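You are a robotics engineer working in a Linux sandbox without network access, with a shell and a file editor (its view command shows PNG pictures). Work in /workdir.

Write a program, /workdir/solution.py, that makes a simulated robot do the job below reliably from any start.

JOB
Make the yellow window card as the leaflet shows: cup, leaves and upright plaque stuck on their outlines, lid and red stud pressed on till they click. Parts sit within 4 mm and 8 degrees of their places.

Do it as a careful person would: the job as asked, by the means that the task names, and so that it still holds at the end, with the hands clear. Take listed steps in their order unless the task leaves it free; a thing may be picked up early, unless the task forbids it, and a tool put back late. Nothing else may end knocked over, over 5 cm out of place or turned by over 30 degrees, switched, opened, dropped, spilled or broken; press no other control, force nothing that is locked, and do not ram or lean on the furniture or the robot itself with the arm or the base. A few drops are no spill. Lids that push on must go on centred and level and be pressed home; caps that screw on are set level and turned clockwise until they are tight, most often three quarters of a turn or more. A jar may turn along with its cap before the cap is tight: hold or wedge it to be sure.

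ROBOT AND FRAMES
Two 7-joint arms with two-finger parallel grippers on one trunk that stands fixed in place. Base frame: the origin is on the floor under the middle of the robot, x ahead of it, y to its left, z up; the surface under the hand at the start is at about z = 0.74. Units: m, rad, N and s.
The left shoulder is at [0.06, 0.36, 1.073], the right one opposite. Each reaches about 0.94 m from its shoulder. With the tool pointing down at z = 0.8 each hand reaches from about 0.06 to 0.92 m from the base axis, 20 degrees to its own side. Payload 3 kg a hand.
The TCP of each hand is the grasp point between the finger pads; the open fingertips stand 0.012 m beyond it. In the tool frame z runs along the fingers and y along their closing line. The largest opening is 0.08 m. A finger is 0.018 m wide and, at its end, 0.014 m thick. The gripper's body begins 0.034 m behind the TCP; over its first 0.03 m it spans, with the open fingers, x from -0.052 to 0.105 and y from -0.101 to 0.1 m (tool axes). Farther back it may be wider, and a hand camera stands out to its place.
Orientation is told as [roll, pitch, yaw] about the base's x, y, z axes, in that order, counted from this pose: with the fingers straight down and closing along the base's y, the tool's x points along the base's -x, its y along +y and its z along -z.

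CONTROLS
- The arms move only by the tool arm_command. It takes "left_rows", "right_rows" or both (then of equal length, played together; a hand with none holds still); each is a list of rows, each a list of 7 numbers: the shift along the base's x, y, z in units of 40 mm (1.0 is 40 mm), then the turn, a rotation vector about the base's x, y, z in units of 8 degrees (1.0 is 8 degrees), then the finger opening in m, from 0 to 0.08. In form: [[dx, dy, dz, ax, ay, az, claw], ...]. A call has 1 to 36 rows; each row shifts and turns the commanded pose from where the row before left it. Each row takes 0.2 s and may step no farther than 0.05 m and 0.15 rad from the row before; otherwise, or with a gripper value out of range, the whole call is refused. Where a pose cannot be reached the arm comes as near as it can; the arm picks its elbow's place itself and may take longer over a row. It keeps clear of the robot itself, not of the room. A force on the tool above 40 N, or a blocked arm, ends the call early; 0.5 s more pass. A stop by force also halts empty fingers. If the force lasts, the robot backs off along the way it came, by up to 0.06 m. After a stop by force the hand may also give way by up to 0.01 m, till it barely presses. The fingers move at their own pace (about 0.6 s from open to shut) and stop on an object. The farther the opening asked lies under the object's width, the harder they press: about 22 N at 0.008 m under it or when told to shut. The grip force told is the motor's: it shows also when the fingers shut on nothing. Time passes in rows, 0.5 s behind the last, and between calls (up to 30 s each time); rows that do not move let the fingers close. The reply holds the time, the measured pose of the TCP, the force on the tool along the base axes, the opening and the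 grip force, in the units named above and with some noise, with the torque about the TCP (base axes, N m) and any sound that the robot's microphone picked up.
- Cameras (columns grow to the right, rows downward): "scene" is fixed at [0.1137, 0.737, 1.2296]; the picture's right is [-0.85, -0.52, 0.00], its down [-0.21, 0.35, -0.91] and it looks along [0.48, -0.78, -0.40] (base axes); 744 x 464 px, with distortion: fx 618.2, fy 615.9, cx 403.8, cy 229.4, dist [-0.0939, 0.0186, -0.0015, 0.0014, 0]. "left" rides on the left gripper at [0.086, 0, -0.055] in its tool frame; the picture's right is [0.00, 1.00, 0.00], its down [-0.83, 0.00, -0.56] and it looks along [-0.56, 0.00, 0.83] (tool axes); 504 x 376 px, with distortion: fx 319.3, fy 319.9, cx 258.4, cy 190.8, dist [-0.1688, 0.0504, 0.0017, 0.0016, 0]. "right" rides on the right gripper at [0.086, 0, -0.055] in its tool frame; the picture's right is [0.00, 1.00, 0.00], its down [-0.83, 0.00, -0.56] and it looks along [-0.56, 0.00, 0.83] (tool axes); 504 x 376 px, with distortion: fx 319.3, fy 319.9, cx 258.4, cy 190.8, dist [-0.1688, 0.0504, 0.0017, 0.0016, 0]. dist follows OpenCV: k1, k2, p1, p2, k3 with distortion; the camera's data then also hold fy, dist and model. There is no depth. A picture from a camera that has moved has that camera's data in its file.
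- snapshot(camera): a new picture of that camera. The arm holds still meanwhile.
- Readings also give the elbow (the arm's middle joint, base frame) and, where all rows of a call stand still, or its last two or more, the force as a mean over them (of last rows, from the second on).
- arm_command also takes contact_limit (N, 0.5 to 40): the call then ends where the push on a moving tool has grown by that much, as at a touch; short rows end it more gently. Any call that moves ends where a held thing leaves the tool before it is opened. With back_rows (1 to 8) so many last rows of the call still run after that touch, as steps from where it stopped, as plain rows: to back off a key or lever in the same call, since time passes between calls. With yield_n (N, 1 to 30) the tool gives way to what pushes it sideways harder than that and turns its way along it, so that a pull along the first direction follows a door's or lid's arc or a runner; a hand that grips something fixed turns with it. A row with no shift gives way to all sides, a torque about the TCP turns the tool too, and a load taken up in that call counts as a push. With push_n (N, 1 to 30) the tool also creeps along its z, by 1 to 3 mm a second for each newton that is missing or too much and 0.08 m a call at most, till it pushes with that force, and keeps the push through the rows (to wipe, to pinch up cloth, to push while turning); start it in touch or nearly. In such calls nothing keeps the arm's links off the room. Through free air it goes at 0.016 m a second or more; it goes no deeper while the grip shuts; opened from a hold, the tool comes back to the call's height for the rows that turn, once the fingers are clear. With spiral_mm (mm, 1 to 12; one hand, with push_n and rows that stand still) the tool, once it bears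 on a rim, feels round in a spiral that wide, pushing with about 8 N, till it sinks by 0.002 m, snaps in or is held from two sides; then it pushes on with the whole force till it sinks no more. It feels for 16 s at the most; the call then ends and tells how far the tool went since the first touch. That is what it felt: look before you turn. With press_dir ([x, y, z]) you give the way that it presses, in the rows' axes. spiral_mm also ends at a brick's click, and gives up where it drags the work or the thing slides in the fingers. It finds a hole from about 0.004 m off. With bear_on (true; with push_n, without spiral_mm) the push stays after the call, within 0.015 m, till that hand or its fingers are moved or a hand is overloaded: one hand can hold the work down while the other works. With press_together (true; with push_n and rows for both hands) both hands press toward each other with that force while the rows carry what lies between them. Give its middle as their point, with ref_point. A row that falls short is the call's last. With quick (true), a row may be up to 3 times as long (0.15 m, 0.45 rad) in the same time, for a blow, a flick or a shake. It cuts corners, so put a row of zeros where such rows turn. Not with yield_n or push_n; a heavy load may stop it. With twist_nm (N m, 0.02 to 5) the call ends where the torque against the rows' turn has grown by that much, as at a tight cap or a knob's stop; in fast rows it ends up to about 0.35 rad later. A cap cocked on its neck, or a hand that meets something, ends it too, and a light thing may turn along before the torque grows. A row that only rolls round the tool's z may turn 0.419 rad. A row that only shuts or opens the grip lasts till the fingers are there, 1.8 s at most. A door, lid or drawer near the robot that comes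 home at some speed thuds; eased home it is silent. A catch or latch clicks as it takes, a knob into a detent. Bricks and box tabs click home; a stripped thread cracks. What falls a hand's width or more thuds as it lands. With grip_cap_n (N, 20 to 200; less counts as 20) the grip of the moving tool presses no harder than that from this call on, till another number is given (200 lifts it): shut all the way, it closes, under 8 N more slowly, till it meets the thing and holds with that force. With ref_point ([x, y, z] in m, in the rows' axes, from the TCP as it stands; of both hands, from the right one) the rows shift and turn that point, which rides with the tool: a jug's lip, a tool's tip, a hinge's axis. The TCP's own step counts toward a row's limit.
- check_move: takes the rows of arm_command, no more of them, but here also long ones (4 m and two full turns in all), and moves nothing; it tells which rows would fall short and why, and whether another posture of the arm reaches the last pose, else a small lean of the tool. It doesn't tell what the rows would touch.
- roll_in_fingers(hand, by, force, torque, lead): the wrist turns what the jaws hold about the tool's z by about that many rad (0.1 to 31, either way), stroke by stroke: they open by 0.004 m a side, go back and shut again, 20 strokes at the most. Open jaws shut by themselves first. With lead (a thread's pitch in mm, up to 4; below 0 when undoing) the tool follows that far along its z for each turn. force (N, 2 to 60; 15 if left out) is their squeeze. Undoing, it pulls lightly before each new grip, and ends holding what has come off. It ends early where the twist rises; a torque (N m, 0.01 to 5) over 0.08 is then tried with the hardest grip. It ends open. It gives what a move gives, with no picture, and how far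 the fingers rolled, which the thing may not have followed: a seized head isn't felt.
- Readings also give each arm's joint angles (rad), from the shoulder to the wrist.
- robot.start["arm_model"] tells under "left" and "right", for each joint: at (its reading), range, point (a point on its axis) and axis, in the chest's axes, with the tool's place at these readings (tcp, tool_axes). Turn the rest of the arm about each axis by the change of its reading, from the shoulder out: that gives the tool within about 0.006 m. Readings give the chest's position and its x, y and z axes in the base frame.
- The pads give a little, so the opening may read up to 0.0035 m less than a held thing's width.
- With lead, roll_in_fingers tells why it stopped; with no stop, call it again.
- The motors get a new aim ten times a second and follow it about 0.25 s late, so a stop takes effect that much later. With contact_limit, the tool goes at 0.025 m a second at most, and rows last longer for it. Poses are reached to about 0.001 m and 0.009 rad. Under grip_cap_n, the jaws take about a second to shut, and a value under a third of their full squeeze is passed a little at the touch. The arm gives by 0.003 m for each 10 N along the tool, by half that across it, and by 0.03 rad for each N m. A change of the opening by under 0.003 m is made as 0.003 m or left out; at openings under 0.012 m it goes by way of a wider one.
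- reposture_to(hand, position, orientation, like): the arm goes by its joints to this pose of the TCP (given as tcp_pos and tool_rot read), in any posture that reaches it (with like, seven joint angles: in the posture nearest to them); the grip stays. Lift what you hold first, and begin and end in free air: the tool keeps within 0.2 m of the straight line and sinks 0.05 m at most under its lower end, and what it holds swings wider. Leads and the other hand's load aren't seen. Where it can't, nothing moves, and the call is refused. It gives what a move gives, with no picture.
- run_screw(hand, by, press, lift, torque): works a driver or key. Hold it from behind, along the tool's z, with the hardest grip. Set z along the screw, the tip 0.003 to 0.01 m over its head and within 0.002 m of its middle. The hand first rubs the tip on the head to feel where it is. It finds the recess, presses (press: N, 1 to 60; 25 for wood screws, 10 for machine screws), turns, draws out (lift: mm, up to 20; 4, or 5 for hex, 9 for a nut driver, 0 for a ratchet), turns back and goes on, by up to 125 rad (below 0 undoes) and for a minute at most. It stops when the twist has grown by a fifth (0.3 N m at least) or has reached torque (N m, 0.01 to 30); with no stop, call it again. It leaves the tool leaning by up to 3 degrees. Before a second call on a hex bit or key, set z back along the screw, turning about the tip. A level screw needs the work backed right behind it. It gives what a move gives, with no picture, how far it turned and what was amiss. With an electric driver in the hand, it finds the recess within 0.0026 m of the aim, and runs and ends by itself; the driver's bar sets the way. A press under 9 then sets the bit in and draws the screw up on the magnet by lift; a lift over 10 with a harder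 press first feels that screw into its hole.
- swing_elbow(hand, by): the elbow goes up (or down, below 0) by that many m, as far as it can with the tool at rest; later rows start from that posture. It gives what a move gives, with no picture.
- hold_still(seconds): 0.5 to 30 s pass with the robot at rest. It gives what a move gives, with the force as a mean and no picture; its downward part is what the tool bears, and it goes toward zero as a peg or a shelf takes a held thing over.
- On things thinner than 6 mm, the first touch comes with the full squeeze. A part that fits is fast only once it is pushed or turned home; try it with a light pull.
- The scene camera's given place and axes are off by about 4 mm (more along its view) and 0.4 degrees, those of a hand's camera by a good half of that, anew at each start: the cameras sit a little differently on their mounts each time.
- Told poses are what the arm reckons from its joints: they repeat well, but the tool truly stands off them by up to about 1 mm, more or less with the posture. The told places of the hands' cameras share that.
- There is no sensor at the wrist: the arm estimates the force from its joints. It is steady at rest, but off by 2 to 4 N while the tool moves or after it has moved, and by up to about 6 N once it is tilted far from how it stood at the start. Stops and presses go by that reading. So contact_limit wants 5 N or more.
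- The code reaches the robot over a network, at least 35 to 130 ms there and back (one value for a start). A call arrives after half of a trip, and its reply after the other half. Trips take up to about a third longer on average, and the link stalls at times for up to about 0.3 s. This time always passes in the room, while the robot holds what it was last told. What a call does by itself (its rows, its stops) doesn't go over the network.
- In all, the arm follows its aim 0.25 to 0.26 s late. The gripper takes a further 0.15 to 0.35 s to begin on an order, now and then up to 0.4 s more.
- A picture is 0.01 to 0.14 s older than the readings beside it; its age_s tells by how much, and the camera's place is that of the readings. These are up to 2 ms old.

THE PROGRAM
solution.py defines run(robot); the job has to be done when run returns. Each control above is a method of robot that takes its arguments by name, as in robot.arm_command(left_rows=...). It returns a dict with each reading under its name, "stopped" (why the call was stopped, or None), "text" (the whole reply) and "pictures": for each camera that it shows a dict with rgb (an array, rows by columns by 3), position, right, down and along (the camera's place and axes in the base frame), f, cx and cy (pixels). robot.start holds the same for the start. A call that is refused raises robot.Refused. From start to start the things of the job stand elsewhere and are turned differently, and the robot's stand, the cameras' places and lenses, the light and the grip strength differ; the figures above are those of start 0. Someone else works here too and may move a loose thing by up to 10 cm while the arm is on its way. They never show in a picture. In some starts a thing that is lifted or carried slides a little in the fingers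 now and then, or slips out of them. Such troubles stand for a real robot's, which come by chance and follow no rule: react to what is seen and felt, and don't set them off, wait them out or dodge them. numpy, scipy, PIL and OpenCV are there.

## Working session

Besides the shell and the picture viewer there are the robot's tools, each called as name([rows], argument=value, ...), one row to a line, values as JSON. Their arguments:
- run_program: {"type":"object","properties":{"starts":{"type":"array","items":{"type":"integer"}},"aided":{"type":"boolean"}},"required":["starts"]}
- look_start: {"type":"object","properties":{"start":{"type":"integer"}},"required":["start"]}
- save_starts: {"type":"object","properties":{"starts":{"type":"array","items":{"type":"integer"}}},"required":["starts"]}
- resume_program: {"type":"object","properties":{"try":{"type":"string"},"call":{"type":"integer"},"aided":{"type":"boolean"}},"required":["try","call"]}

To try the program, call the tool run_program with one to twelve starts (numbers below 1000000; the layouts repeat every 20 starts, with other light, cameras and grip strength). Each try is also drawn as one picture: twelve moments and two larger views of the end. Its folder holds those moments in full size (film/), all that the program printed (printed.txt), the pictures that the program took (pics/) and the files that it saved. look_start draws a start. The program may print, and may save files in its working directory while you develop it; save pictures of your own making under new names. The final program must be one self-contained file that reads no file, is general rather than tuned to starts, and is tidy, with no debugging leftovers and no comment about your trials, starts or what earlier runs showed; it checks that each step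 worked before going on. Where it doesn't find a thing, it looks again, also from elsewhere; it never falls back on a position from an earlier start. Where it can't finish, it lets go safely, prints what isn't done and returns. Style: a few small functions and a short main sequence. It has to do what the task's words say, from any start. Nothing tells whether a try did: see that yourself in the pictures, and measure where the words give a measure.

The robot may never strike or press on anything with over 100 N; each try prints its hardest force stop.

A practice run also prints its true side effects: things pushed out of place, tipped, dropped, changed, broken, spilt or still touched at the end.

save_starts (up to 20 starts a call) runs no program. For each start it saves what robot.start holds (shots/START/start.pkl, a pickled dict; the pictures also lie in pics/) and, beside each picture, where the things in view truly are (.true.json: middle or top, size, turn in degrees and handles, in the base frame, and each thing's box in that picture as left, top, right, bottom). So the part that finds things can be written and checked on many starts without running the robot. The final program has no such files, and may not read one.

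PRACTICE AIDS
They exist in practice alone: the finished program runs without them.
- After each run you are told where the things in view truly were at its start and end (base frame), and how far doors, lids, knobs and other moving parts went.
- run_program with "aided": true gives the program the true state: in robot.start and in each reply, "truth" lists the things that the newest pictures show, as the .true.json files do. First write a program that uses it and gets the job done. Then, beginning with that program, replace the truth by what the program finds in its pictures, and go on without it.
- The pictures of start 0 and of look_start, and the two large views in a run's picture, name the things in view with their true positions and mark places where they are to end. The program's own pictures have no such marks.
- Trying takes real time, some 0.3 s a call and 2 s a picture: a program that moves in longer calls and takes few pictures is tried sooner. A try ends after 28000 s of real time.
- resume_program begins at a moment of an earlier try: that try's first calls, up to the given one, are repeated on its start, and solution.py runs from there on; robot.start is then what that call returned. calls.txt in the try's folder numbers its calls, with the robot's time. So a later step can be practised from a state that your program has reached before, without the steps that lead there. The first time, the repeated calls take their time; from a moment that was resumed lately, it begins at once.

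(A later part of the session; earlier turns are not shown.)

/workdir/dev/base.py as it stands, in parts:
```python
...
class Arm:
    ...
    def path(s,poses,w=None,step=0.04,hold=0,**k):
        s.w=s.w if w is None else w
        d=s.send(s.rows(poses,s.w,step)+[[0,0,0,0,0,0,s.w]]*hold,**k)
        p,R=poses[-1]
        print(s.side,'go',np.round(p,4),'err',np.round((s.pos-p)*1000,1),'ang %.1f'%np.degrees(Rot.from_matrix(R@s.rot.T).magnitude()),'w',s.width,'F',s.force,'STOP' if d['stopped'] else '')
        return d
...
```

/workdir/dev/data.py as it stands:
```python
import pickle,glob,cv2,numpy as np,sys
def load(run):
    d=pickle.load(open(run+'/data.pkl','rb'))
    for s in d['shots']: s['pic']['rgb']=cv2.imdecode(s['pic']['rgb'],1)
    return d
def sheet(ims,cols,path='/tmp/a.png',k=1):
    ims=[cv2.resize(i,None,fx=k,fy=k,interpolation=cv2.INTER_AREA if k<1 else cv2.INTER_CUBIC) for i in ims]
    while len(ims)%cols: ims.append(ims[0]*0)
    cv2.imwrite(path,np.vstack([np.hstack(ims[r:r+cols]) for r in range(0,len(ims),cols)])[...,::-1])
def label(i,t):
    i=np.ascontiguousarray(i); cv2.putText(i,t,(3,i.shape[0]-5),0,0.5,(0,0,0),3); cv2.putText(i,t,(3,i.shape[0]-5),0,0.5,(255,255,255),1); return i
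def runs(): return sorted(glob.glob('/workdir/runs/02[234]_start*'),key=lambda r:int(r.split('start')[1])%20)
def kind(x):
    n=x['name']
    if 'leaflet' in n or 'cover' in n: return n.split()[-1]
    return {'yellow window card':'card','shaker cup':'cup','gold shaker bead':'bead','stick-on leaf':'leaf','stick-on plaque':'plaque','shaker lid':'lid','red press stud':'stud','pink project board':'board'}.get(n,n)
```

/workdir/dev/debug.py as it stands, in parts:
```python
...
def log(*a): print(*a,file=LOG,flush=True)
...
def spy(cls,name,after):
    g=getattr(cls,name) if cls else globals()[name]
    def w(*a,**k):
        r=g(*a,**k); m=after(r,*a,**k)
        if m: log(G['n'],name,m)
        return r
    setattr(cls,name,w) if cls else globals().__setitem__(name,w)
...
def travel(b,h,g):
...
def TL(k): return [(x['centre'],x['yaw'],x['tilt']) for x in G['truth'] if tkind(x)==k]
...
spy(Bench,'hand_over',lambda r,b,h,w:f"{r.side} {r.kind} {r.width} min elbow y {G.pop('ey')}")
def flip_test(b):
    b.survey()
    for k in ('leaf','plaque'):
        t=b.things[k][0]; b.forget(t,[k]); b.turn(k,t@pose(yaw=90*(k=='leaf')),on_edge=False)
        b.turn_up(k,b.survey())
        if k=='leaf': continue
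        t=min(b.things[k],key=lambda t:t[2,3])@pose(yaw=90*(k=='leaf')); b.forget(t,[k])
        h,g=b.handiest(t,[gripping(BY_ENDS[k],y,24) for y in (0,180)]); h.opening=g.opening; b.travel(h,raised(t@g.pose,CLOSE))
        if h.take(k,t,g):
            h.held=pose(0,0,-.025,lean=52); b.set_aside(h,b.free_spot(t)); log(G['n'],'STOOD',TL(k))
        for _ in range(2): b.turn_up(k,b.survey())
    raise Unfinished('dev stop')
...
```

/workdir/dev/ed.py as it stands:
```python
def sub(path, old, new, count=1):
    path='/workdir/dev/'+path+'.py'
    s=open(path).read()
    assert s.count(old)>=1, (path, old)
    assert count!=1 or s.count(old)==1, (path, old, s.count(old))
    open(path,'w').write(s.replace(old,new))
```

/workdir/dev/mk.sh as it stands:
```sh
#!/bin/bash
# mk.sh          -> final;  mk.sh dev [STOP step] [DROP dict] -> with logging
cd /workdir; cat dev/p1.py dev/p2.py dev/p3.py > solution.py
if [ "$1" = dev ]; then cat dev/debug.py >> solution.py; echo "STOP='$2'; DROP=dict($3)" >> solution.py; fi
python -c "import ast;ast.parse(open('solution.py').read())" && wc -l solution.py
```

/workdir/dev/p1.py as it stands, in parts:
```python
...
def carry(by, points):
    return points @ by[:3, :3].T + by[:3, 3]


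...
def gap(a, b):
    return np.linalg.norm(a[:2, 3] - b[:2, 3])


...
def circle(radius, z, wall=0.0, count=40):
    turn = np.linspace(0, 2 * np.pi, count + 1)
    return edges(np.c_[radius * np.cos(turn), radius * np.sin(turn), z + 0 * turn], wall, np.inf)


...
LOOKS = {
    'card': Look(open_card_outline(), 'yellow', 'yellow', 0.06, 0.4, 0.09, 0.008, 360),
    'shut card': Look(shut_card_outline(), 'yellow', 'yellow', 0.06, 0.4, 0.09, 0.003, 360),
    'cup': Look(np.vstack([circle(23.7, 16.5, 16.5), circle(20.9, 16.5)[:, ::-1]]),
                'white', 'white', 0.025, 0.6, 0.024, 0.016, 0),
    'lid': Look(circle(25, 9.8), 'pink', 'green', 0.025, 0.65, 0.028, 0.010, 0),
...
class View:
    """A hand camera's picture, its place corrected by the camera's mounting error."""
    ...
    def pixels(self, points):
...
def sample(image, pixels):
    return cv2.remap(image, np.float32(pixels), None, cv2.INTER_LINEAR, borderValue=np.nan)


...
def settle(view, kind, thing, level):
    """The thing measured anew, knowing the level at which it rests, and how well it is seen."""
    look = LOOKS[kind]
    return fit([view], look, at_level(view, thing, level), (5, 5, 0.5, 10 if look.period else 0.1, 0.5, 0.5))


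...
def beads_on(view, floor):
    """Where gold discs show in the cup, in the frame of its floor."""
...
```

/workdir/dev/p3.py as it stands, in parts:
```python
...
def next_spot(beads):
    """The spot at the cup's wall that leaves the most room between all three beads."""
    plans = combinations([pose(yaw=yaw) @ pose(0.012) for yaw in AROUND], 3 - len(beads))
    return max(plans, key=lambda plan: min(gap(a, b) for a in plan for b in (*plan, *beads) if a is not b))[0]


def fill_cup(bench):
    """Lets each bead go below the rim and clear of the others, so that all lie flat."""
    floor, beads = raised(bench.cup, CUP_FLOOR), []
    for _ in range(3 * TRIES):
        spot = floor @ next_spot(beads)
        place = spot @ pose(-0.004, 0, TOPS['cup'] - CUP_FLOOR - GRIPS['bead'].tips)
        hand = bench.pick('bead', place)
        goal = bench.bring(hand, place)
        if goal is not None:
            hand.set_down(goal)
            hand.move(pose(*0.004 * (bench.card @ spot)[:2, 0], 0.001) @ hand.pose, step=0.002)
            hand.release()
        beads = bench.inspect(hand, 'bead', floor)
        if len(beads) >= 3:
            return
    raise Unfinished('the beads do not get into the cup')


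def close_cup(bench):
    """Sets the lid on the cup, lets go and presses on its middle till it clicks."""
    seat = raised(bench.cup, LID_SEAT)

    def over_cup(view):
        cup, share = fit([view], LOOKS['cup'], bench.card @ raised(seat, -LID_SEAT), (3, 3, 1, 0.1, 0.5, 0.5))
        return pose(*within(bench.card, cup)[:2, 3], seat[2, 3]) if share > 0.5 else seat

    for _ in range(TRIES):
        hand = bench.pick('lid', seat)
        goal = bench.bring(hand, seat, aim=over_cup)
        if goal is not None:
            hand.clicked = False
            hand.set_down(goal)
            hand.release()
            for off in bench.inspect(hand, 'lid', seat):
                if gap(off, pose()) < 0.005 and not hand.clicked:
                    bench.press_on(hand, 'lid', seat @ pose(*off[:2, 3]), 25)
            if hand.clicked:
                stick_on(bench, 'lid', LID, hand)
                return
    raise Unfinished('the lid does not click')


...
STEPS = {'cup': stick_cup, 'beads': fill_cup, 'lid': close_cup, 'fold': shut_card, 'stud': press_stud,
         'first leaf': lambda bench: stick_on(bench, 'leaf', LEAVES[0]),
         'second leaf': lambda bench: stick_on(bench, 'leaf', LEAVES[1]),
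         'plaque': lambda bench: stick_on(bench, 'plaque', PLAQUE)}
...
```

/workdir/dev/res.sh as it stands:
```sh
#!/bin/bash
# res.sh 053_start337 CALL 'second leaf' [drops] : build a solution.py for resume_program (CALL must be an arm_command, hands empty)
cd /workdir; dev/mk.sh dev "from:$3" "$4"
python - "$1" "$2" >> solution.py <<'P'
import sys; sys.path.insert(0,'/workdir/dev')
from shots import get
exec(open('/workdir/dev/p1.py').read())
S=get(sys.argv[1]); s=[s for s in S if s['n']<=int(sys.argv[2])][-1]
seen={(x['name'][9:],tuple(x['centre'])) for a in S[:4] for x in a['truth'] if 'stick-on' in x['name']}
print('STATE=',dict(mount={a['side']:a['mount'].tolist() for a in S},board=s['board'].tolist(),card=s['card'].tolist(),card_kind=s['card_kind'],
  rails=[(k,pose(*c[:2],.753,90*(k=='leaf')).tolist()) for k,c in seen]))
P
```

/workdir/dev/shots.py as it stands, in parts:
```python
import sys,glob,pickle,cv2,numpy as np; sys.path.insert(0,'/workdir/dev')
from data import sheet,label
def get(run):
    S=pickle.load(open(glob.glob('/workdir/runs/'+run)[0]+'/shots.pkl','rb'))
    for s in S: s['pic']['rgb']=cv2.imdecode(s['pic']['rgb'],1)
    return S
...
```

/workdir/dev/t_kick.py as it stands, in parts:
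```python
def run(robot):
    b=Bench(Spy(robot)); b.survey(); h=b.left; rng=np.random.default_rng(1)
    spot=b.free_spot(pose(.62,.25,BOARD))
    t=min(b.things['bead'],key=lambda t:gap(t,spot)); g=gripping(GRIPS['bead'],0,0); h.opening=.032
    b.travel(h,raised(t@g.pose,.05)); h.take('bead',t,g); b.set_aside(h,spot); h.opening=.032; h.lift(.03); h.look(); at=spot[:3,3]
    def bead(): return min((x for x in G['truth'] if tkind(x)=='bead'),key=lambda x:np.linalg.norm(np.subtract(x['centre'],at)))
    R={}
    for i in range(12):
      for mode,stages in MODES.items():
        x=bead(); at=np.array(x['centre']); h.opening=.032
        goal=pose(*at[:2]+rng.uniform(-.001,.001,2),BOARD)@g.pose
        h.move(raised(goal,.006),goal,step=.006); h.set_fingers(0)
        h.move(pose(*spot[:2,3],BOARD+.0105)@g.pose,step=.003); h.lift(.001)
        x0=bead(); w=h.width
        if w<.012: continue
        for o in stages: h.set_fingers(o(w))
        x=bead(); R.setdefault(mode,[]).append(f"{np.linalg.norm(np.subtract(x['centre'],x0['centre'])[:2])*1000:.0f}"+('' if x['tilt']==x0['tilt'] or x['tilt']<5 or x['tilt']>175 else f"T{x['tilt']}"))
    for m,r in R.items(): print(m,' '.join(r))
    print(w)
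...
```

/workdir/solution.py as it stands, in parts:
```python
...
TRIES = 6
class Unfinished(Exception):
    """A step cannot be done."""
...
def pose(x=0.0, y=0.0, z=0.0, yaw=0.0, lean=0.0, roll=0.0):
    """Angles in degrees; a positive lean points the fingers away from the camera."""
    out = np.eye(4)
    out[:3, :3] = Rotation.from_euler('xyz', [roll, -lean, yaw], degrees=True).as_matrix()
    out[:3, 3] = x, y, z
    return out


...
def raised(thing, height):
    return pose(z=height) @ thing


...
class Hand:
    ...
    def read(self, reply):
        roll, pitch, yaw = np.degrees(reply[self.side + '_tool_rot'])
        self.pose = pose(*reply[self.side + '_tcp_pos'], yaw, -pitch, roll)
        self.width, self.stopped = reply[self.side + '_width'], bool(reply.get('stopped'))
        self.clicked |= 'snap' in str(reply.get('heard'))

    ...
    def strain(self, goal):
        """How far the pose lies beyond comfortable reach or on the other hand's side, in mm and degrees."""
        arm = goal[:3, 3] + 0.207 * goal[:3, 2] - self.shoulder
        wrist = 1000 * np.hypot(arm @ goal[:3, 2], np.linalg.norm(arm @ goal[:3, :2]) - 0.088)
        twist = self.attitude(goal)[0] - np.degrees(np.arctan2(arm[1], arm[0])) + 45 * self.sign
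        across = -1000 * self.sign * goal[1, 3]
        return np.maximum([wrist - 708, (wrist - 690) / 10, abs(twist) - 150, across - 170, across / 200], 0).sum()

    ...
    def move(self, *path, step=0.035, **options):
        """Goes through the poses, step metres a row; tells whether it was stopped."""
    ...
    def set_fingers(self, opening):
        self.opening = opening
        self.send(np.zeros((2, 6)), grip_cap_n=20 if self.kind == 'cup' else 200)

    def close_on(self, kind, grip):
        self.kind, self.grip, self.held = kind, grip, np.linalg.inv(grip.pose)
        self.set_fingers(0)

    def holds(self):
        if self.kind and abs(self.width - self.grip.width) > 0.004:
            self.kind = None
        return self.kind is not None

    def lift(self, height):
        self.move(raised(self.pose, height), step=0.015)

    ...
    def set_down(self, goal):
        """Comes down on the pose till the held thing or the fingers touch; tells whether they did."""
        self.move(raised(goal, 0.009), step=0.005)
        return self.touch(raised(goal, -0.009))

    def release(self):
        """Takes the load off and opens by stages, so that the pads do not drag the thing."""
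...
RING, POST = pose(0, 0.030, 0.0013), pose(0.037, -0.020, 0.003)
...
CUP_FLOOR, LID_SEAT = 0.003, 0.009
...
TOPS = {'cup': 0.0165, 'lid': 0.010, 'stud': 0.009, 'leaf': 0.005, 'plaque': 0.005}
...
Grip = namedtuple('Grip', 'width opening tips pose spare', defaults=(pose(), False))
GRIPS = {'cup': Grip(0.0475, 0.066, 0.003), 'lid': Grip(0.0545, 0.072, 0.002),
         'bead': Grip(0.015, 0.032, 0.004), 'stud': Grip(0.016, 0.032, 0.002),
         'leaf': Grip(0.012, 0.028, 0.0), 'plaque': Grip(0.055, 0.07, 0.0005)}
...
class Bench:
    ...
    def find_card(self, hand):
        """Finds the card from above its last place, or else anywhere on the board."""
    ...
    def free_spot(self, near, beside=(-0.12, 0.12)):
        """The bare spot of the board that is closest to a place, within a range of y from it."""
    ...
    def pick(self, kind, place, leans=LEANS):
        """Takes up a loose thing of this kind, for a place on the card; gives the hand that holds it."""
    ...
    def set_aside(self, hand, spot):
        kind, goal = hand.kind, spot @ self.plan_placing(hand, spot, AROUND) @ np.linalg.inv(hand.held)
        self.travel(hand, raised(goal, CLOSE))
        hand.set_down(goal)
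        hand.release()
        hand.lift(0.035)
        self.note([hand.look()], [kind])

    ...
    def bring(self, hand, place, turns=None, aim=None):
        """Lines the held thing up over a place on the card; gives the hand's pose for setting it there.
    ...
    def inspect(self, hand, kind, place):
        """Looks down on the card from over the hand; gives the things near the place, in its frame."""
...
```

run_program(starts=[385,373,330], aided=true)

```text
start 385: the program ran to its end; ended at 367 s after 251 calls; force stops 0; side effects: none; picture: runs/074_start385/film.png
truly, at the start (base frame, m): yellow window card middle [0.713, 0.065, 0.754], turned -107.0 degrees; shaker cup middle [0.559, 0.142, 0.758], turned 95.0 degrees; gold shaker bead middle [0.676, 0.322, 0.754], turned -46.0 degrees; gold shaker bead middle [0.604, 0.231, 0.754], turned -7.0 degrees; gold shaker bead middle [0.727, 0.431, 0.754], turned 29.0 degrees; stick-on leaf middle [0.78, -0.135, 0.761], turned -90.0 degrees; stick-on leaf middle [0.78, -0.205, 0.761], turned -90.0 degrees; stick-on plaque middle [0.7, -0.17, 0.761], turned -90.0 degrees; shaker lid middle [0.755, 0.281, 0.757], turned -90.0 degrees; red press stud middle [0.785, -0.287, 0.755], turned 100.0 degrees; yellow window card cover middle [0.734, 0.163, 0.76], turned to 11.0 degrees (shut 180.0, open 0.0); pink project board middle [0.69, 0.065, 0.749], turned -90.0 degrees
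truly, at the end (base frame, m): yellow window card middle [0.713, 0.065, 0.754], turned -107.0 degrees; shaker cup middle [0.559, 0.142, 0.758], turned 95.0 degrees; gold shaker bead middle [0.676, 0.322, 0.754], turned -46.0 degrees; gold shaker bead middle [0.56, 0.29, 0.754], turned -1.0 degrees; gold shaker bead middle [0.727, 0.431, 0.754], turned 29.0 degrees; stick-on leaf middle [0.78, -0.135, 0.761], turned -90.0 degrees; stick-on leaf middle [0.78, -0.205, 0.761], turned -90.0 degrees; stick-on plaque middle [0.7, -0.17, 0.761], turned -90.0 degrees; shaker lid middle [0.755, 0.281, 0.757], turned -90.0 degrees; red press stud middle [0.785, -0.287, 0.755], turned 100.0 degrees; yellow window card cover middle [0.734, 0.163, 0.76], turned to 11.0 degrees (shut 180.0, open 0.0); pink project board middle [0.69, 0.065, 0.749], turned -90.0 degrees
truly, parts that move: yellow window card cover turns from 180 (shut) to 0 (open) degrees: 11 at the start, 11 to 11 on the way, 11 at the end
now 0 0 2 0 0 0 0 0 0 0 0 0
soft 0 0 0 0 1 0 0 0 1 0 0 0
wide 3 0 0 1 3 0 0 0 6 0 0 0
0.0144

start 373: the program ran to its end; ended at 343 s after 251 calls; force stops 0; side effects: none; picture: runs/074_start373/film.png
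truly, at the start (base frame, m): yellow window card middle [0.668, 0.103, 0.754], turned 100.0 degrees; shaker cup middle [0.649, 0.382, 0.758], turned 176.0 degrees; gold shaker bead middle [0.535, 0.147, 0.754], turned -14.0 degrees; gold shaker bead middle [0.751, 0.232, 0.754], turned -85.0 degrees; gold shaker bead middle [0.508, 0.274, 0.754], turned 2.0 degrees; stick-on leaf middle [0.73, -0.185, 0.761], turned -90.0 degrees; stick-on leaf middle [0.73, -0.255, 0.761], turned -90.0 degrees; stick-on plaque middle [0.65, -0.22, 0.761], turned -90.0 degrees; shaker lid middle [0.548, 0.339, 0.755], turned -167.0 degrees; red press stud middle [0.629, -0.098, 0.755], turned -156.0 degrees; yellow window card cover middle [0.694, 0.007, 0.76], turned to 11.0 degrees (shut 180.0, open 0.0); pink project board middle [0.64, 0.015, 0.749], turned -90.0 degrees
truly, at the end (base frame, m): yellow window card middle [0.668, 0.103, 0.754], turned 100.0 degrees; shaker cup middle [0.649, 0.382, 0.758], turned 176.0 degrees; gold shaker bead middle [0.535, 0.147, 0.754], turned -14.0 degrees; gold shaker bead middle [0.751, 0.232, 0.754], turned -85.0 degrees; gold shaker bead middle [0.611, 0.25, 0.754], turned 0.0 degrees; stick-on leaf middle [0.73, -0.185, 0.761], turned -90.0 degrees; stick-on leaf middle [0.73, -0.255, 0.761], turned -90.0 degrees; stick-on plaque middle [0.65, -0.22, 0.761], turned -90.0 degrees; shaker lid middle [0.548, 0.339, 0.755], turned -167.0 degrees; red press stud middle [0.629, -0.098, 0.755], turned -156.0 degrees; pink project board middle [0.64, 0.015, 0.749], turned -90.0 degrees; yellow window card cover middle [0.694, 0.007, 0.76], turned to 11.0 degrees (shut 180.0, open 0.0); window card leaflet middle [0.975, -0.004, 0.873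], turned -95.0 degrees
truly, parts that move: yellow window card cover turns from 180 (shut) to 0 (open) degrees: 11 at the start, 11 to 11 on the way, 11 at the end
now 0 0 0 0 0 0 0 0 0 0 0 0
soft 0 0 0 1 0 0 2 0 0 0 0 1
wide 0 0 1 1 6 0 0 1 0 0 0 0
0.0145

start 330: the program ran to its end; ended at 347 s after 251 calls; force stops 0; side effects: none; picture: runs/074_start330/film.png
truly, at the start (base frame, m): yellow window card middle [0.698, -0.067, 0.754], turned -116.0 degrees; shaker cup middle [0.54, 0.175, 0.758], turned -106.0 degrees; gold shaker bead middle [0.6, 0.06, 0.754], turned -36.0 degrees; gold shaker bead middle [0.682, 0.265, 0.754], turned -131.0 degrees; gold shaker bead middle [0.737, 0.162, 0.754], turned 37.0 degrees; stick-on leaf middle [0.78, -0.185, 0.761], turned -90.0 degrees; stick-on leaf middle [0.78, -0.255, 0.761], turned -90.0 degrees; stick-on plaque middle [0.7, -0.22, 0.761], turned -90.0 degrees; shaker lid middle [0.821, 0.219, 0.755], turned 81.0 degrees; red press stud middle [0.843, -0.124, 0.755], turned -78.0 degrees; yellow window card cover middle [0.734, 0.025, 0.76], turned to 11.0 degrees (shut 180.0, open 0.0); pink project board middle [0.69, 0.015, 0.749], turned -90.0 degrees
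truly, at the end (base frame, m): yellow window card middle [0.698, -0.067, 0.754], turned -116.0 degrees; shaker cup middle [0.54, 0.175, 0.758], turned -106.0 degrees; gold shaker bead middle [0.6, 0.06, 0.754], turned -36.0 degrees; gold shaker bead middle [0.603, 0.25, 0.754], turned -128.0 degrees; gold shaker bead middle [0.737, 0.162, 0.754], turned 37.0 degrees; stick-on leaf middle [0.78, -0.185, 0.761], turned -90.0 degrees; stick-on leaf middle [0.78, -0.255, 0.761], turned -90.0 degrees; stick-on plaque middle [0.7, -0.22, 0.761], turned -90.0 degrees; shaker lid middle [0.821, 0.219, 0.755], turned 81.0 degrees; pink project board middle [0.69, 0.015, 0.749], turned -90.0 degrees; yellow window card cover middle [0.734, 0.025, 0.76], turned to 11.0 degrees (shut 180.0, open 0.0)
truly, parts that move: yellow window card cover turns from 180 (shut) to 0 (open) degrees: 11 at the start, 11 to 11 on the way, 11 at the end
now 0 1 1 0 0 0 0 0 0 1 0 0
soft 0 0 0 1 0 0 0 0 1 0 0 0
wide 1 0 2 0 0 0 0 1 0 6 2 0
0.0144
```

```bash
cd /workdir; dev/mk.sh dev; python - <<'P'
s=open('dev/t_kick.py').read()
s=s.replace('range(12)','range(16)').replace('BOARD+.0105','BOARD+.025').replace('step=.003); h.lift','step=.006); h.lift')
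s=s.replace('''        for o in stages: h.set_fingers(o(w))
''','''        if x0['tilt'] not in range(0,5) and x0['tilt']<175: h.move(h.pose@pose(roll=40)); h.set_fingers(.03); h.move(pose(*h.pose[:3,3])); continue
        for k,o in enumerate(stages):
            h.set_fingers(o(w))
            if bead()['centre'][2]<x0['centre'][2]-.01: R.setdefault(mode+' stage',[]).append(f'{k}:{h.width*1000:.1f}'); break
''')
s=s[:s.index('MODES=')]+"MODES={'now':[lambda w:w+.0035,lambda w:w+.012],'a':[lambda w:.013,lambda w:.0163,lambda w:.0195],'b':[lambda w:.0158,lambda w:.019,lambda w:.026]}\n"
s=s.replace("' '.join(r))","' '.join(r if 'stage' not in m else sorted(set(r))))")
open('dev/t_kick.py','w').write(s)
P
cat dev/t_kick.py >> solution.py
```

```text
1308 solution.py
```

run_program(starts=[385,373,330], aided=true)

```text
start 385: the program ran to its end; ended at 467 s after 291 calls; force stops 0; side effects: none; picture: runs/075_start385/film.png
truly, at the start (base frame, m): yellow window card middle [0.713, 0.065, 0.754], turned -107.0 degrees; shaker cup middle [0.559, 0.142, 0.758], turned 95.0 degrees; gold shaker bead middle [0.676, 0.322, 0.754], turned -46.0 degrees; gold shaker bead middle [0.604, 0.231, 0.754], turned -7.0 degrees; gold shaker bead middle [0.727, 0.431, 0.754], turned 29.0 degrees; stick-on leaf middle [0.78, -0.135, 0.761], turned -90.0 degrees; stick-on leaf middle [0.78, -0.205, 0.761], turned -90.0 degrees; stick-on plaque middle [0.7, -0.17, 0.761], turned -90.0 degrees; shaker lid middle [0.755, 0.281, 0.757], turned -90.0 degrees; red press stud middle [0.785, -0.287, 0.755], turned 100.0 degrees; yellow window card cover middle [0.734, 0.163, 0.76], turned to 11.0 degrees (shut 180.0, open 0.0); pink project board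 middle [0.69, 0.065, 0.749], turned -90.0 degrees
truly, at the end (base frame, m): yellow window card middle [0.713, 0.065, 0.754], turned -107.0 degrees; shaker cup middle [0.559, 0.142, 0.758], turned 95.0 degrees; gold shaker bead middle [0.676, 0.322, 0.754], turned -46.0 degrees; gold shaker bead middle [0.56, 0.29, 0.754], turned 0.0 degrees; gold shaker bead middle [0.727, 0.431, 0.754], turned 29.0 degrees; stick-on leaf middle [0.78, -0.135, 0.761], turned -90.0 degrees; stick-on leaf middle [0.78, -0.205, 0.761], turned -90.0 degrees; stick-on plaque middle [0.7, -0.17, 0.761], turned -90.0 degrees; shaker lid middle [0.755, 0.281, 0.757], turned -90.0 degrees; red press stud middle [0.785, -0.287, 0.755], turned 100.0 degrees; yellow window card cover middle [0.734, 0.163, 0.76], turned to 11.0 degrees (shut 180.0, open 0.0); pink project board middle [0.69, 0.065, 0.749], turned -90.0 degrees
truly, parts that move: yellow window card cover turns from 180 (shut) to 0 (open) degrees: 11 at the start, 11 to 11 on the way, 11 at the end
now stage 0:17.2 0:17.4 0:18.5
now 3 0 0 0 0 0 0 0 0 0 0 0 1 0 0 0
a stage 1:16.2 1:16.7
a 0 0 0 0 0 0 0 0 0 1 0 1 0 0 0 0
b stage 0:15.4 0:15.5 0:16.0
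b 3 0 1 0 0 0 0 0 0 0 0 0 0 0 0 0
0.0144

start 373: the program ran to its end; ended at 428 s after 288 calls; force stops 0; side effects: none; picture: runs/075_start373/film.png
truly, at the start (base frame, m): yellow window card middle [0.668, 0.103, 0.754], turned 100.0 degrees; shaker cup middle [0.649, 0.382, 0.758], turned 176.0 degrees; gold shaker bead middle [0.535, 0.147, 0.754], turned -14.0 degrees; gold shaker bead middle [0.751, 0.232, 0.754], turned -85.0 degrees; gold shaker bead middle [0.508, 0.274, 0.754], turned 2.0 degrees; stick-on leaf middle [0.73, -0.185, 0.761], turned -90.0 degrees; stick-on leaf middle [0.73, -0.255, 0.761], turned -90.0 degrees; stick-on plaque middle [0.65, -0.22, 0.761], turned -90.0 degrees; shaker lid middle [0.548, 0.339, 0.755], turned -167.0 degrees; red press stud middle [0.629, -0.098, 0.755], turned -156.0 degrees; yellow window card cover middle [0.694, 0.007, 0.76], turned to 11.0 degrees (shut 180.0, open 0.0); pink project board middle [0.64, 0.015, 0.749], turned -90.0 degrees
truly, at the end (base frame, m): yellow window card middle [0.668, 0.103, 0.754], turned 100.0 degrees; shaker cup middle [0.649, 0.382, 0.758], turned 176.0 degrees; gold shaker bead middle [0.535, 0.147, 0.754], turned -14.0 degrees; gold shaker bead middle [0.751, 0.232, 0.754], turned -85.0 degrees; gold shaker bead middle [0.609, 0.25, 0.754], turned 0.0 degrees; stick-on leaf middle [0.73, -0.185, 0.761], turned -90.0 degrees; stick-on leaf middle [0.73, -0.255, 0.761], turned -90.0 degrees; stick-on plaque middle [0.65, -0.22, 0.761], turned -90.0 degrees; shaker lid middle [0.548, 0.339, 0.755], turned -166.0 degrees; red press stud middle [0.629, -0.098, 0.755], turned -156.0 degrees; pink project board middle [0.64, 0.015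, 0.749], turned -90.0 degrees; yellow window card cover middle [0.694, 0.007, 0.76], turned to 11.0 degrees (shut 180.0, open 0.0); window card leaflet middle [0.975, -0.004, 0.873], turned -95.0 degrees
truly, parts that move: yellow window card cover turns from 180 (shut) to 0 (open) degrees: 11 at the start, 11 to 11 on the way, 11 at the end
a stage 1:16.1 1:16.3 1:16.5
a 1 0 0 0 0 0 0 0 0 0 0 0 0 0 0
b stage 0:15.4 0:15.6
b 0 1 4 0 0 0 0 0 0 0 0 0 0 0 0 0
now stage 0:17.6
now 1 1 1 0 0 0 0 0 1 1 0 0 1 0 0
0.0145

start 330: the program ran to its end; ended at 444 s after 291 calls; force stops 0; side effects: none; picture: runs/075_start330/film.png
truly, at the start (base frame, m): yellow window card middle [0.698, -0.067, 0.754], turned -116.0 degrees; shaker cup middle [0.54, 0.175, 0.758], turned -106.0 degrees; gold shaker bead middle [0.6, 0.06, 0.754], turned -36.0 degrees; gold shaker bead middle [0.682, 0.265, 0.754], turned -131.0 degrees; gold shaker bead middle [0.737, 0.162, 0.754], turned 37.0 degrees; stick-on leaf middle [0.78, -0.185, 0.761], turned -90.0 degrees; stick-on leaf middle [0.78, -0.255, 0.761], turned -90.0 degrees; stick-on plaque middle [0.7, -0.22, 0.761], turned -90.0 degrees; shaker lid middle [0.821, 0.219, 0.755], turned 81.0 degrees; red press stud middle [0.843, -0.124, 0.755], turned -78.0 degrees; yellow window card cover middle [0.734, 0.025, 0.76], turned to 11.0 degrees (shut 180.0, open 0.0); pink project board middle [0.69, 0.015, 0.749], turned -90.0 degrees
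truly, at the end (base frame, m): yellow window card middle [0.698, -0.067, 0.754], turned -116.0 degrees; shaker cup middle [0.54, 0.175, 0.758], turned -106.0 degrees; gold shaker bead middle [0.6, 0.06, 0.754], turned -36.0 degrees; gold shaker bead middle [0.603, 0.25, 0.754], turned -129.0 degrees; gold shaker bead middle [0.737, 0.162, 0.754], turned 37.0 degrees; stick-on leaf middle [0.78, -0.185, 0.761], turned -90.0 degrees; stick-on leaf middle [0.78, -0.255, 0.761], turned -90.0 degrees; stick-on plaque middle [0.7, -0.22, 0.761], turned -90.0 degrees; shaker lid middle [0.821, 0.219, 0.755], turned 81.0 degrees; red press stud middle [0.843, -0.124, 0.755], turned -78.0 degrees; pink project board middle [0.69, 0.015, 0.749], turned -90.0 degrees; yellow window card cover middle [0.734, 0.025, 0.76], turned to 11.0 degrees (shut 180.0, open 0.0)
truly, parts that move: yellow window card cover turns from 180 (shut) to 0 (open) degrees: 11 at the start, 11 to 11 on the way, 11 at the end
now stage 0:18.3
now 0 0 0 0 2 0 1 1 4 0 0 1 0 0 1 0
a stage 1:15.9 1:16.5 1:16.8
a 0 0 0 0 0 4 0 0 0 6 0 0 0 0 0 1
b stage 0:15.3 0:15.6
b 0 1 4 0 0 0 0 0 0 0 0 0 0 0 0 0
0.0144
```

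```bash
cd /workdir; cat dev/shots.py; cat > dev/flat.py <<'P'
import sys,glob,pickle; sys.path.insert(0,'/workdir/dev')
exec(open('/workdir/dev/p1.py').read()); exec(open('/workdir/dev/p2.py').read())
D=[]
for f in sorted(glob.glob('/workdir/runs/0[3-6]*/shots.pkl')):
    if int(f[14:17])<36: continue
    try: S=pickle.load(open(f,'rb'))
    except Exception: continue
    for s in S:
        if s['who']==['fill_cup','inspect'] and s.get('card') is not None:
            cup=[x for x in s['truth'] if x['name']=='shaker cup']
            if not cup: continue
            B=[x for x in s['truth'] if 'bead' in x['name'] and np.linalg.norm(np.subtract(x['centre'],cup[0]['centre']))<.024]
            if B: D.append(dict(s,run=f[14:26],cup=cup[0],B=B))
pickle.dump(D,open('/tmp/beads.pkl','wb')); print(len(D),[(d['run'],d['n']) for d in D if any(10<b['tilt']<170 for b in d['B'])])
P
python dev/flat.py
```

```text
import sys,glob,pickle,cv2,numpy as np; sys.path.insert(0,'/workdir/dev')
from data import sheet,label
def get(run):
    S=pickle.load(open(glob.glob('/workdir/runs/'+run)[0]+'/shots.pkl','rb'))
    for s in S: s['pic']['rgb']=cv2.imdecode(s['pic']['rgb'],1)
    return S
if __name__=='__main__':
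    S=get(sys.argv[1]); ns=[int(a) for a in sys.argv[4:]]
    sheet([label(np.ascontiguousarray(s['pic']['rgb'][::-1,::-1]),f"{s['n']} {s['who'][-1]}") for s in S if s['n'] in ns or not ns],int(sys.argv[2]),k=float(sys.argv[3]))
367 [('036_start201', 56), ('036_start201', 75), ('036_start201', 95), ('036_start203', 79), ('036_start207', 75), ('036_start207', 94), ('042_start301', 74), ('042_start301', 92), ('042_start301', 113), ('042_start303', 91), ('042_start303', 112), ('051_start305', 109), ('052_start330', 103), ('063_start344', 142), ('063_start345', 185), ('063_start345', 188), ('063_start346', 135), ('068_start385', 65), ('068_start385', 86), ('068_start385', 107)]
```

```bash
cd /workdir; cat > dev/flat2.py <<'P'
import sys,glob,pickle; sys.path.insert(0,'/workdir/dev')
exec(open('/workdir/dev/p1.py').read()); exec(open('/workdir/dev/p2.py').read())
D=pickle.load(open('/tmp/beads.pkl','rb')); R=[]; T=[]
for d in D:
    p=dict(d['pic']); p['rgb']=cv2.imdecode(p['rgb'],1); v=View(p,d['mount']); c=np.array(d['cup']['centre'])
    floor=pose(*c[:2],c[2]-.00825+.003)
    for b in beads_on(v,floor):
        t=floor@b; x=min(d['B'],key=lambda x:np.linalg.norm(np.array(x['centre'][:2])-t[:2,3]))
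        look=LOOKS['bead']
        f,sh=settle(v,'bead',t,floor[2,3])
        top=carry(f,np.vstack([circle(r,8.2,count=12)[:,0,:3] for r in (2,4,5.5)]))
        g=sample(-v.tone['dark'],v.pixels(top)[None]); 
        R.append((10<x['tilt']<170,sh,g.std()/g.mean(),gap(f,t)*1000,d['run'],d['n']))
    if any(10<b['tilt']<170 for b in d['B']):
        u,w=v.pixels(c).astype(int); T.append(cv2.resize(p['rgb'][max(w-55,0):w+55,max(u-55,0):u+55][::-1,::-1],(165,165)))
E=np.array([r[:4] for r in R if r[0]],float); F=np.array([r[:4] for r in R if not r[0]],float)
np.set_printoptions(precision=2,suppress=True,linewidth=200)
print(len(E),len(F))
for i in 1,2,3: print(np.sort(E[:,i]),'\n  flat',np.percentile(F[:,i],[0,1,3,10,50,90,97,99,100]))
T+=[T[0]*0]*(-len(T)%7); cv2.imwrite('/tmp/a.png',np.vstack([np.hstack(T[i:i+7]) for i in range(0,len(T),7)])[...,::-1])
P
python dev/flat2.py
```

```text
23 692
[0.28 0.4  0.42 0.45 0.45 0.47 0.5  0.53 0.55 0.55 0.55 0.57 0.6  0.62 0.62 0.65 0.7  0.75 0.75 0.78 0.78 0.88 0.93] 
  flat [0.15 0.33 0.4  0.53 0.72 0.9  0.93 0.95 1.  ]
[0.06 0.07 0.08 0.09 0.09 0.1  0.11 0.12 0.13 0.15 0.17 0.17 0.19 0.22 0.23 0.23 0.24 0.24 0.25 0.25 0.26 0.26 0.27] 
  flat [0.01 0.01 0.01 0.02 0.03 0.07 0.14 0.2  0.38]
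[0.15 0.22 0.28 0.38 0.41 0.48 0.63 0.65 0.69 0.75 0.77 1.25 1.26 1.48 1.55 1.57 1.57 1.63 1.89 2.02 2.26 2.42 2.54] 
  flat [0.04 0.14 0.21 0.43 1.09 2.19 2.68 3.01 7.18]
```

View /tmp/a.png

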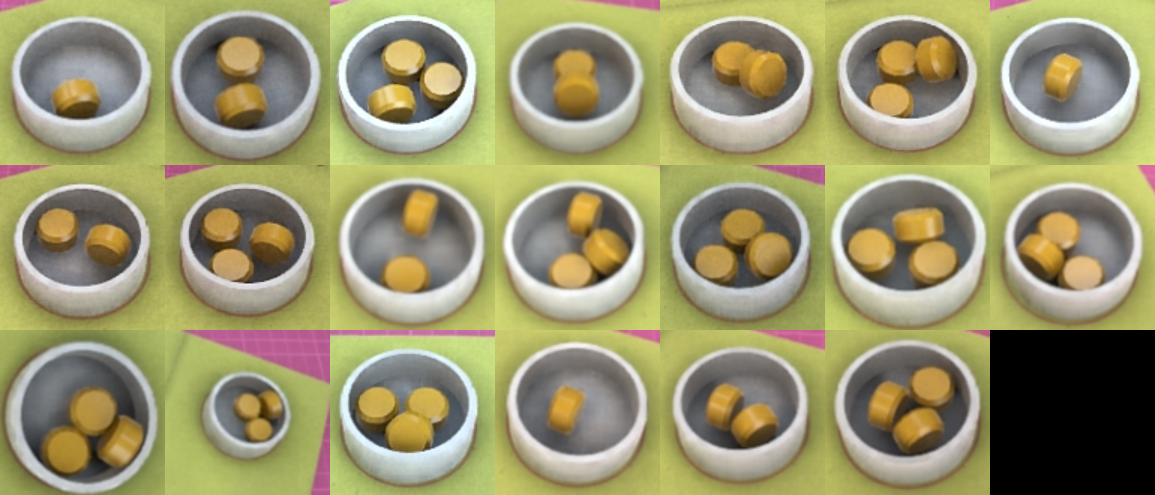

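```bash
cd /workdir; python - <<'P'
import sys,re; sys.path.insert(0,'dev')
from ed import sub
s=open('dev/p3.py').read()
a=s.index('def fill_cup'); b=s.index('def close_cup')
s=s[:a]+'''def put_bead(bench, spot):
    """Lets a bead go below the rim, over a spot of the cup's floor; gives the hand that did."""
    place = spot @ pose(-0.004, 0, TOPS['cup'] - CUP_FLOOR - GRIPS['bead'].tips)
    hand = bench.pick('bead', place)
    goal = bench.bring(hand, place)
    if goal is not None:
        hand.set_down(goal)
        hand.move(pose(*0.004 * (bench.card @ spot)[:2, 0], 0.001) @ hand.pose, step=0.002)
        hand.release()
    return hand


def lie_flat(bench, hand):
    """Shuts the fingers along the rim, both ways. A bead caught on its edge is taken out and laid down."""
    rim, caught = pose(*(bench.card @ raised(bench.cup, TOPS['cup'] + 0.012))[:3, 3]), False
    for yaw in 0, -90 * hand.sign:
        grip = Grip(0.008, 0.04, 0, pose(yaw=yaw))
        hand.opening = grip.opening
        bench.travel(hand, raised(rim @ grip.pose, 0.015))
        hand.set_down(rim @ grip.pose)
        hand.close_on('bead', grip)
        caught |= hand.width > 0.003
        hand.lift(0.03)
        if hand.holds():
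            hand.held = pose(0, 0, -0.025, roll=28)
            bench.set_aside(hand, bench.free_spot(rim))
            bench.find_card(hand)
            break
    return not caught


def fill_cup(bench):
    floor, beads = raised(bench.cup, CUP_FLOOR), []
    for _ in range(3 * TRIES):
        if len(beads) < 3:
            hand = put_bead(bench, floor @ next_spot(beads))
        elif lie_flat(bench, hand):
            return
        beads = bench.inspect(hand, 'bead', floor)
    raise Unfinished('the beads do not lie flat in the cup')


'''+s[b:]
open('dev/p3.py','w').write(s)
s=open('dev/debug.py').read()
s=s.replace("def flip_test(b):","spy(None,'lie_flat',lambda r,b,h:f\"{r} {TL('bead')}\")\ndef flip_test(b):")
open('dev/debug.py','w').write(s)
P
cat > dev/t_bead.py <<'P'
def fill(bench):
    floor=raised(bench.cup, CUP_FLOOR); hand=min(bench.hands,key=lambda h:h.strain(bench.card@RING)); bench.find_card(hand); beads=bench.inspect(hand,'bead',floor)
    for _ in range(3 * TRIES):
        if len(beads) < 3:
            hand = put_bead(bench, floor @ next_spot(beads))
        elif lie_flat(bench, hand):
            raise Unfinished('flat')
        beads = bench.inspect(hand, 'bead', floor)
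STEPS['beads']=fill
P
dev/res.sh 068_start385 86 beads; cat dev/t_bead.py >> solution.py
```

```text
1333 solution.py
```

resume_program(try="068_start385", call=85, aided=true)

```text
start 385: the program ran to its end; ended at 222 s after 56 calls; force stops 0; side effects: none; picture: runs/076_start385/film.png
truly, at the start (base frame, m): yellow window card middle [0.713, 0.065, 0.754], turned -107.0 degrees; shaker cup middle [0.559, 0.142, 0.758], turned 95.0 degrees; gold shaker bead middle [0.676, 0.322, 0.754], turned -46.0 degrees; gold shaker bead middle [0.604, 0.231, 0.754], turned -7.0 degrees; gold shaker bead middle [0.727, 0.431, 0.754], turned 29.0 degrees; stick-on leaf middle [0.78, -0.135, 0.761], turned -90.0 degrees; stick-on leaf middle [0.78, -0.205, 0.761], turned -90.0 degrees; stick-on plaque middle [0.7, -0.17, 0.761], turned -90.0 degrees; shaker lid middle [0.755, 0.281, 0.757], turned -90.0 degrees; red press stud middle [0.785, -0.287, 0.755], turned 100.0 degrees; yellow window card cover middle [0.734, 0.163, 0.76], turned to 11.0 degrees (shut 180.0, open 0.0); pink project board middle [0.69, 0.065, 0.749], turned -90.0 degrees
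truly, at the end (base frame, m): yellow window card middle [0.722, 0.053, 0.754], turned -91.0 degrees; shaker cup middle [0.752, 0.053, 0.76], turned 114.0 degrees; gold shaker bead middle [0.741, 0.048, 0.759], turned -50.0 degrees; gold shaker bead middle [0.746, 0.063, 0.762], turned -19.0 degrees; gold shaker bead middle [0.762, 0.046, 0.759], turned 62.0 degrees; stick-on leaf middle [0.78, -0.135, 0.761], turned -90.0 degrees; stick-on leaf middle [0.78, -0.205, 0.761], turned -90.0 degrees; stick-on plaque middle [0.7, -0.17, 0.761], turned -90.0 degrees; shaker lid middle [0.755, 0.281, 0.757], turned -90.0 degrees; red press stud middle [0.785, -0.287, 0.755], turned 100.0 degrees
truly, parts that move: yellow window card cover turns from 180 (shut) to 0 (open) degrees: 11 at the start, 11 to 11 on the way, 11 at the end
Not done: beads, lid, fold, stud, first leaf, second leaf, plaque (flat).
```

```bash
cd /workdir; cat > dev/bl.sh <<'E'
grep -h "lie_flat\|inspect bead\|grip_cap.*w 0.00[1-9]\|set_aside\|STOPTEXT\|FLIP\|MISSED\|grasp \|Error" runs/$1*/log.txt | sed 's/\[0.0 -0.0 0.0\]//g; s/Terr\[[^]]*\]//g' | cut -c1-170 | head -${2:-40}
E
chmod +x dev/bl.sh; dev/bl.sh 076
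```

```text
20 inspect bead 0.3 [6.0 -4.0 0.0] yaw-56.0 tilt90 [-7.0 1.0 0.0] yaw-22.0 tilt90
28 grasp True left bead [726.9 430.7 750.0][0.0 -0.0 -0.0] grip [ 0. -0.  0.] 
41 inspect bead 0.62 [5.0 10.0 0.0] yaw32.0 tilt0 [-7.0 -4.0 0.0] yaw-23.0 tilt90 [6.0 -7.0 0.0] yaw-56.0 tilt90
51 lie_flat True [([0.741, 0.048, 0.759], -50.0, 0), ([0.746, 0.063, 0.762], -19.0, 90), ([0.762, 0.046, 0.759], 62.0, 0)]
```

```bash
cd /workdir; ls; ls dev; wc -l dev/p1.py dev/p2.py dev/p3.py; cat dev/mk.sh; cat dev/lg.sh
```

```text
dev
pics
runs
shots
solution.py
start0
base.py
bl.sh
collect.py
colours.py
core0.py
data.py
debug.py
e1.py
e10.py
e11.py
e12.py
e13.py
e14.py
e15.py
e16.py
e17.py
e2.py
e3.py
e4.py
e5.py
e6.py
e7.py
e8.py
e9.py
ed.py
end.py
fake.py
flat.py
flat2.py
layouts.py
lg.sh
mk.sh
models0.py
mont.py
ms.py
ok035.py
p1.py
p2.py
p3.py
reg.py
res.sh
see0.py
shots.py
t_bead.py
t_kick.py
vis.py
  369 dev/p1.py
  538 dev/p2.py
  285 dev/p3.py
 1192 total
#!/bin/bash
# mk.sh          -> final;  mk.sh dev [STOP step] [DROP dict] -> with logging
cd /workdir; cat dev/p1.py dev/p2.py dev/p3.py > solution.py
if [ "$1" = dev ]; then cat dev/debug.py >> solution.py; echo "STOP='$2'; DROP=dict($3)" >> solution.py; fi
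python -c "import ast;ast.parse(open('solution.py').read())" && wc -l solution.py
#!/bin/bash
# lg.sh RUN from to : compact log between call numbers
awk -v a=${2:-0} -v b=${3:-9999} '$1>=a && $1<=b' /workdir/runs/$1*/log.txt | grep -v "grip_cap\|snap [lr] .*bring\|snap [lr] .*inspect" | sed -e 's/stopped in row \([0-9]*\) ([a-z]* hand): the force.*chang[a-z]*/STOP\1/' -e "s/{'contact_limit': \([0-9]*\)}/c\1/" -e 's/ tilt0//g' -e 's/-0\.0/0/g; s/\b0\.0\b/0/g' | cut -c1-${4:-170}
```

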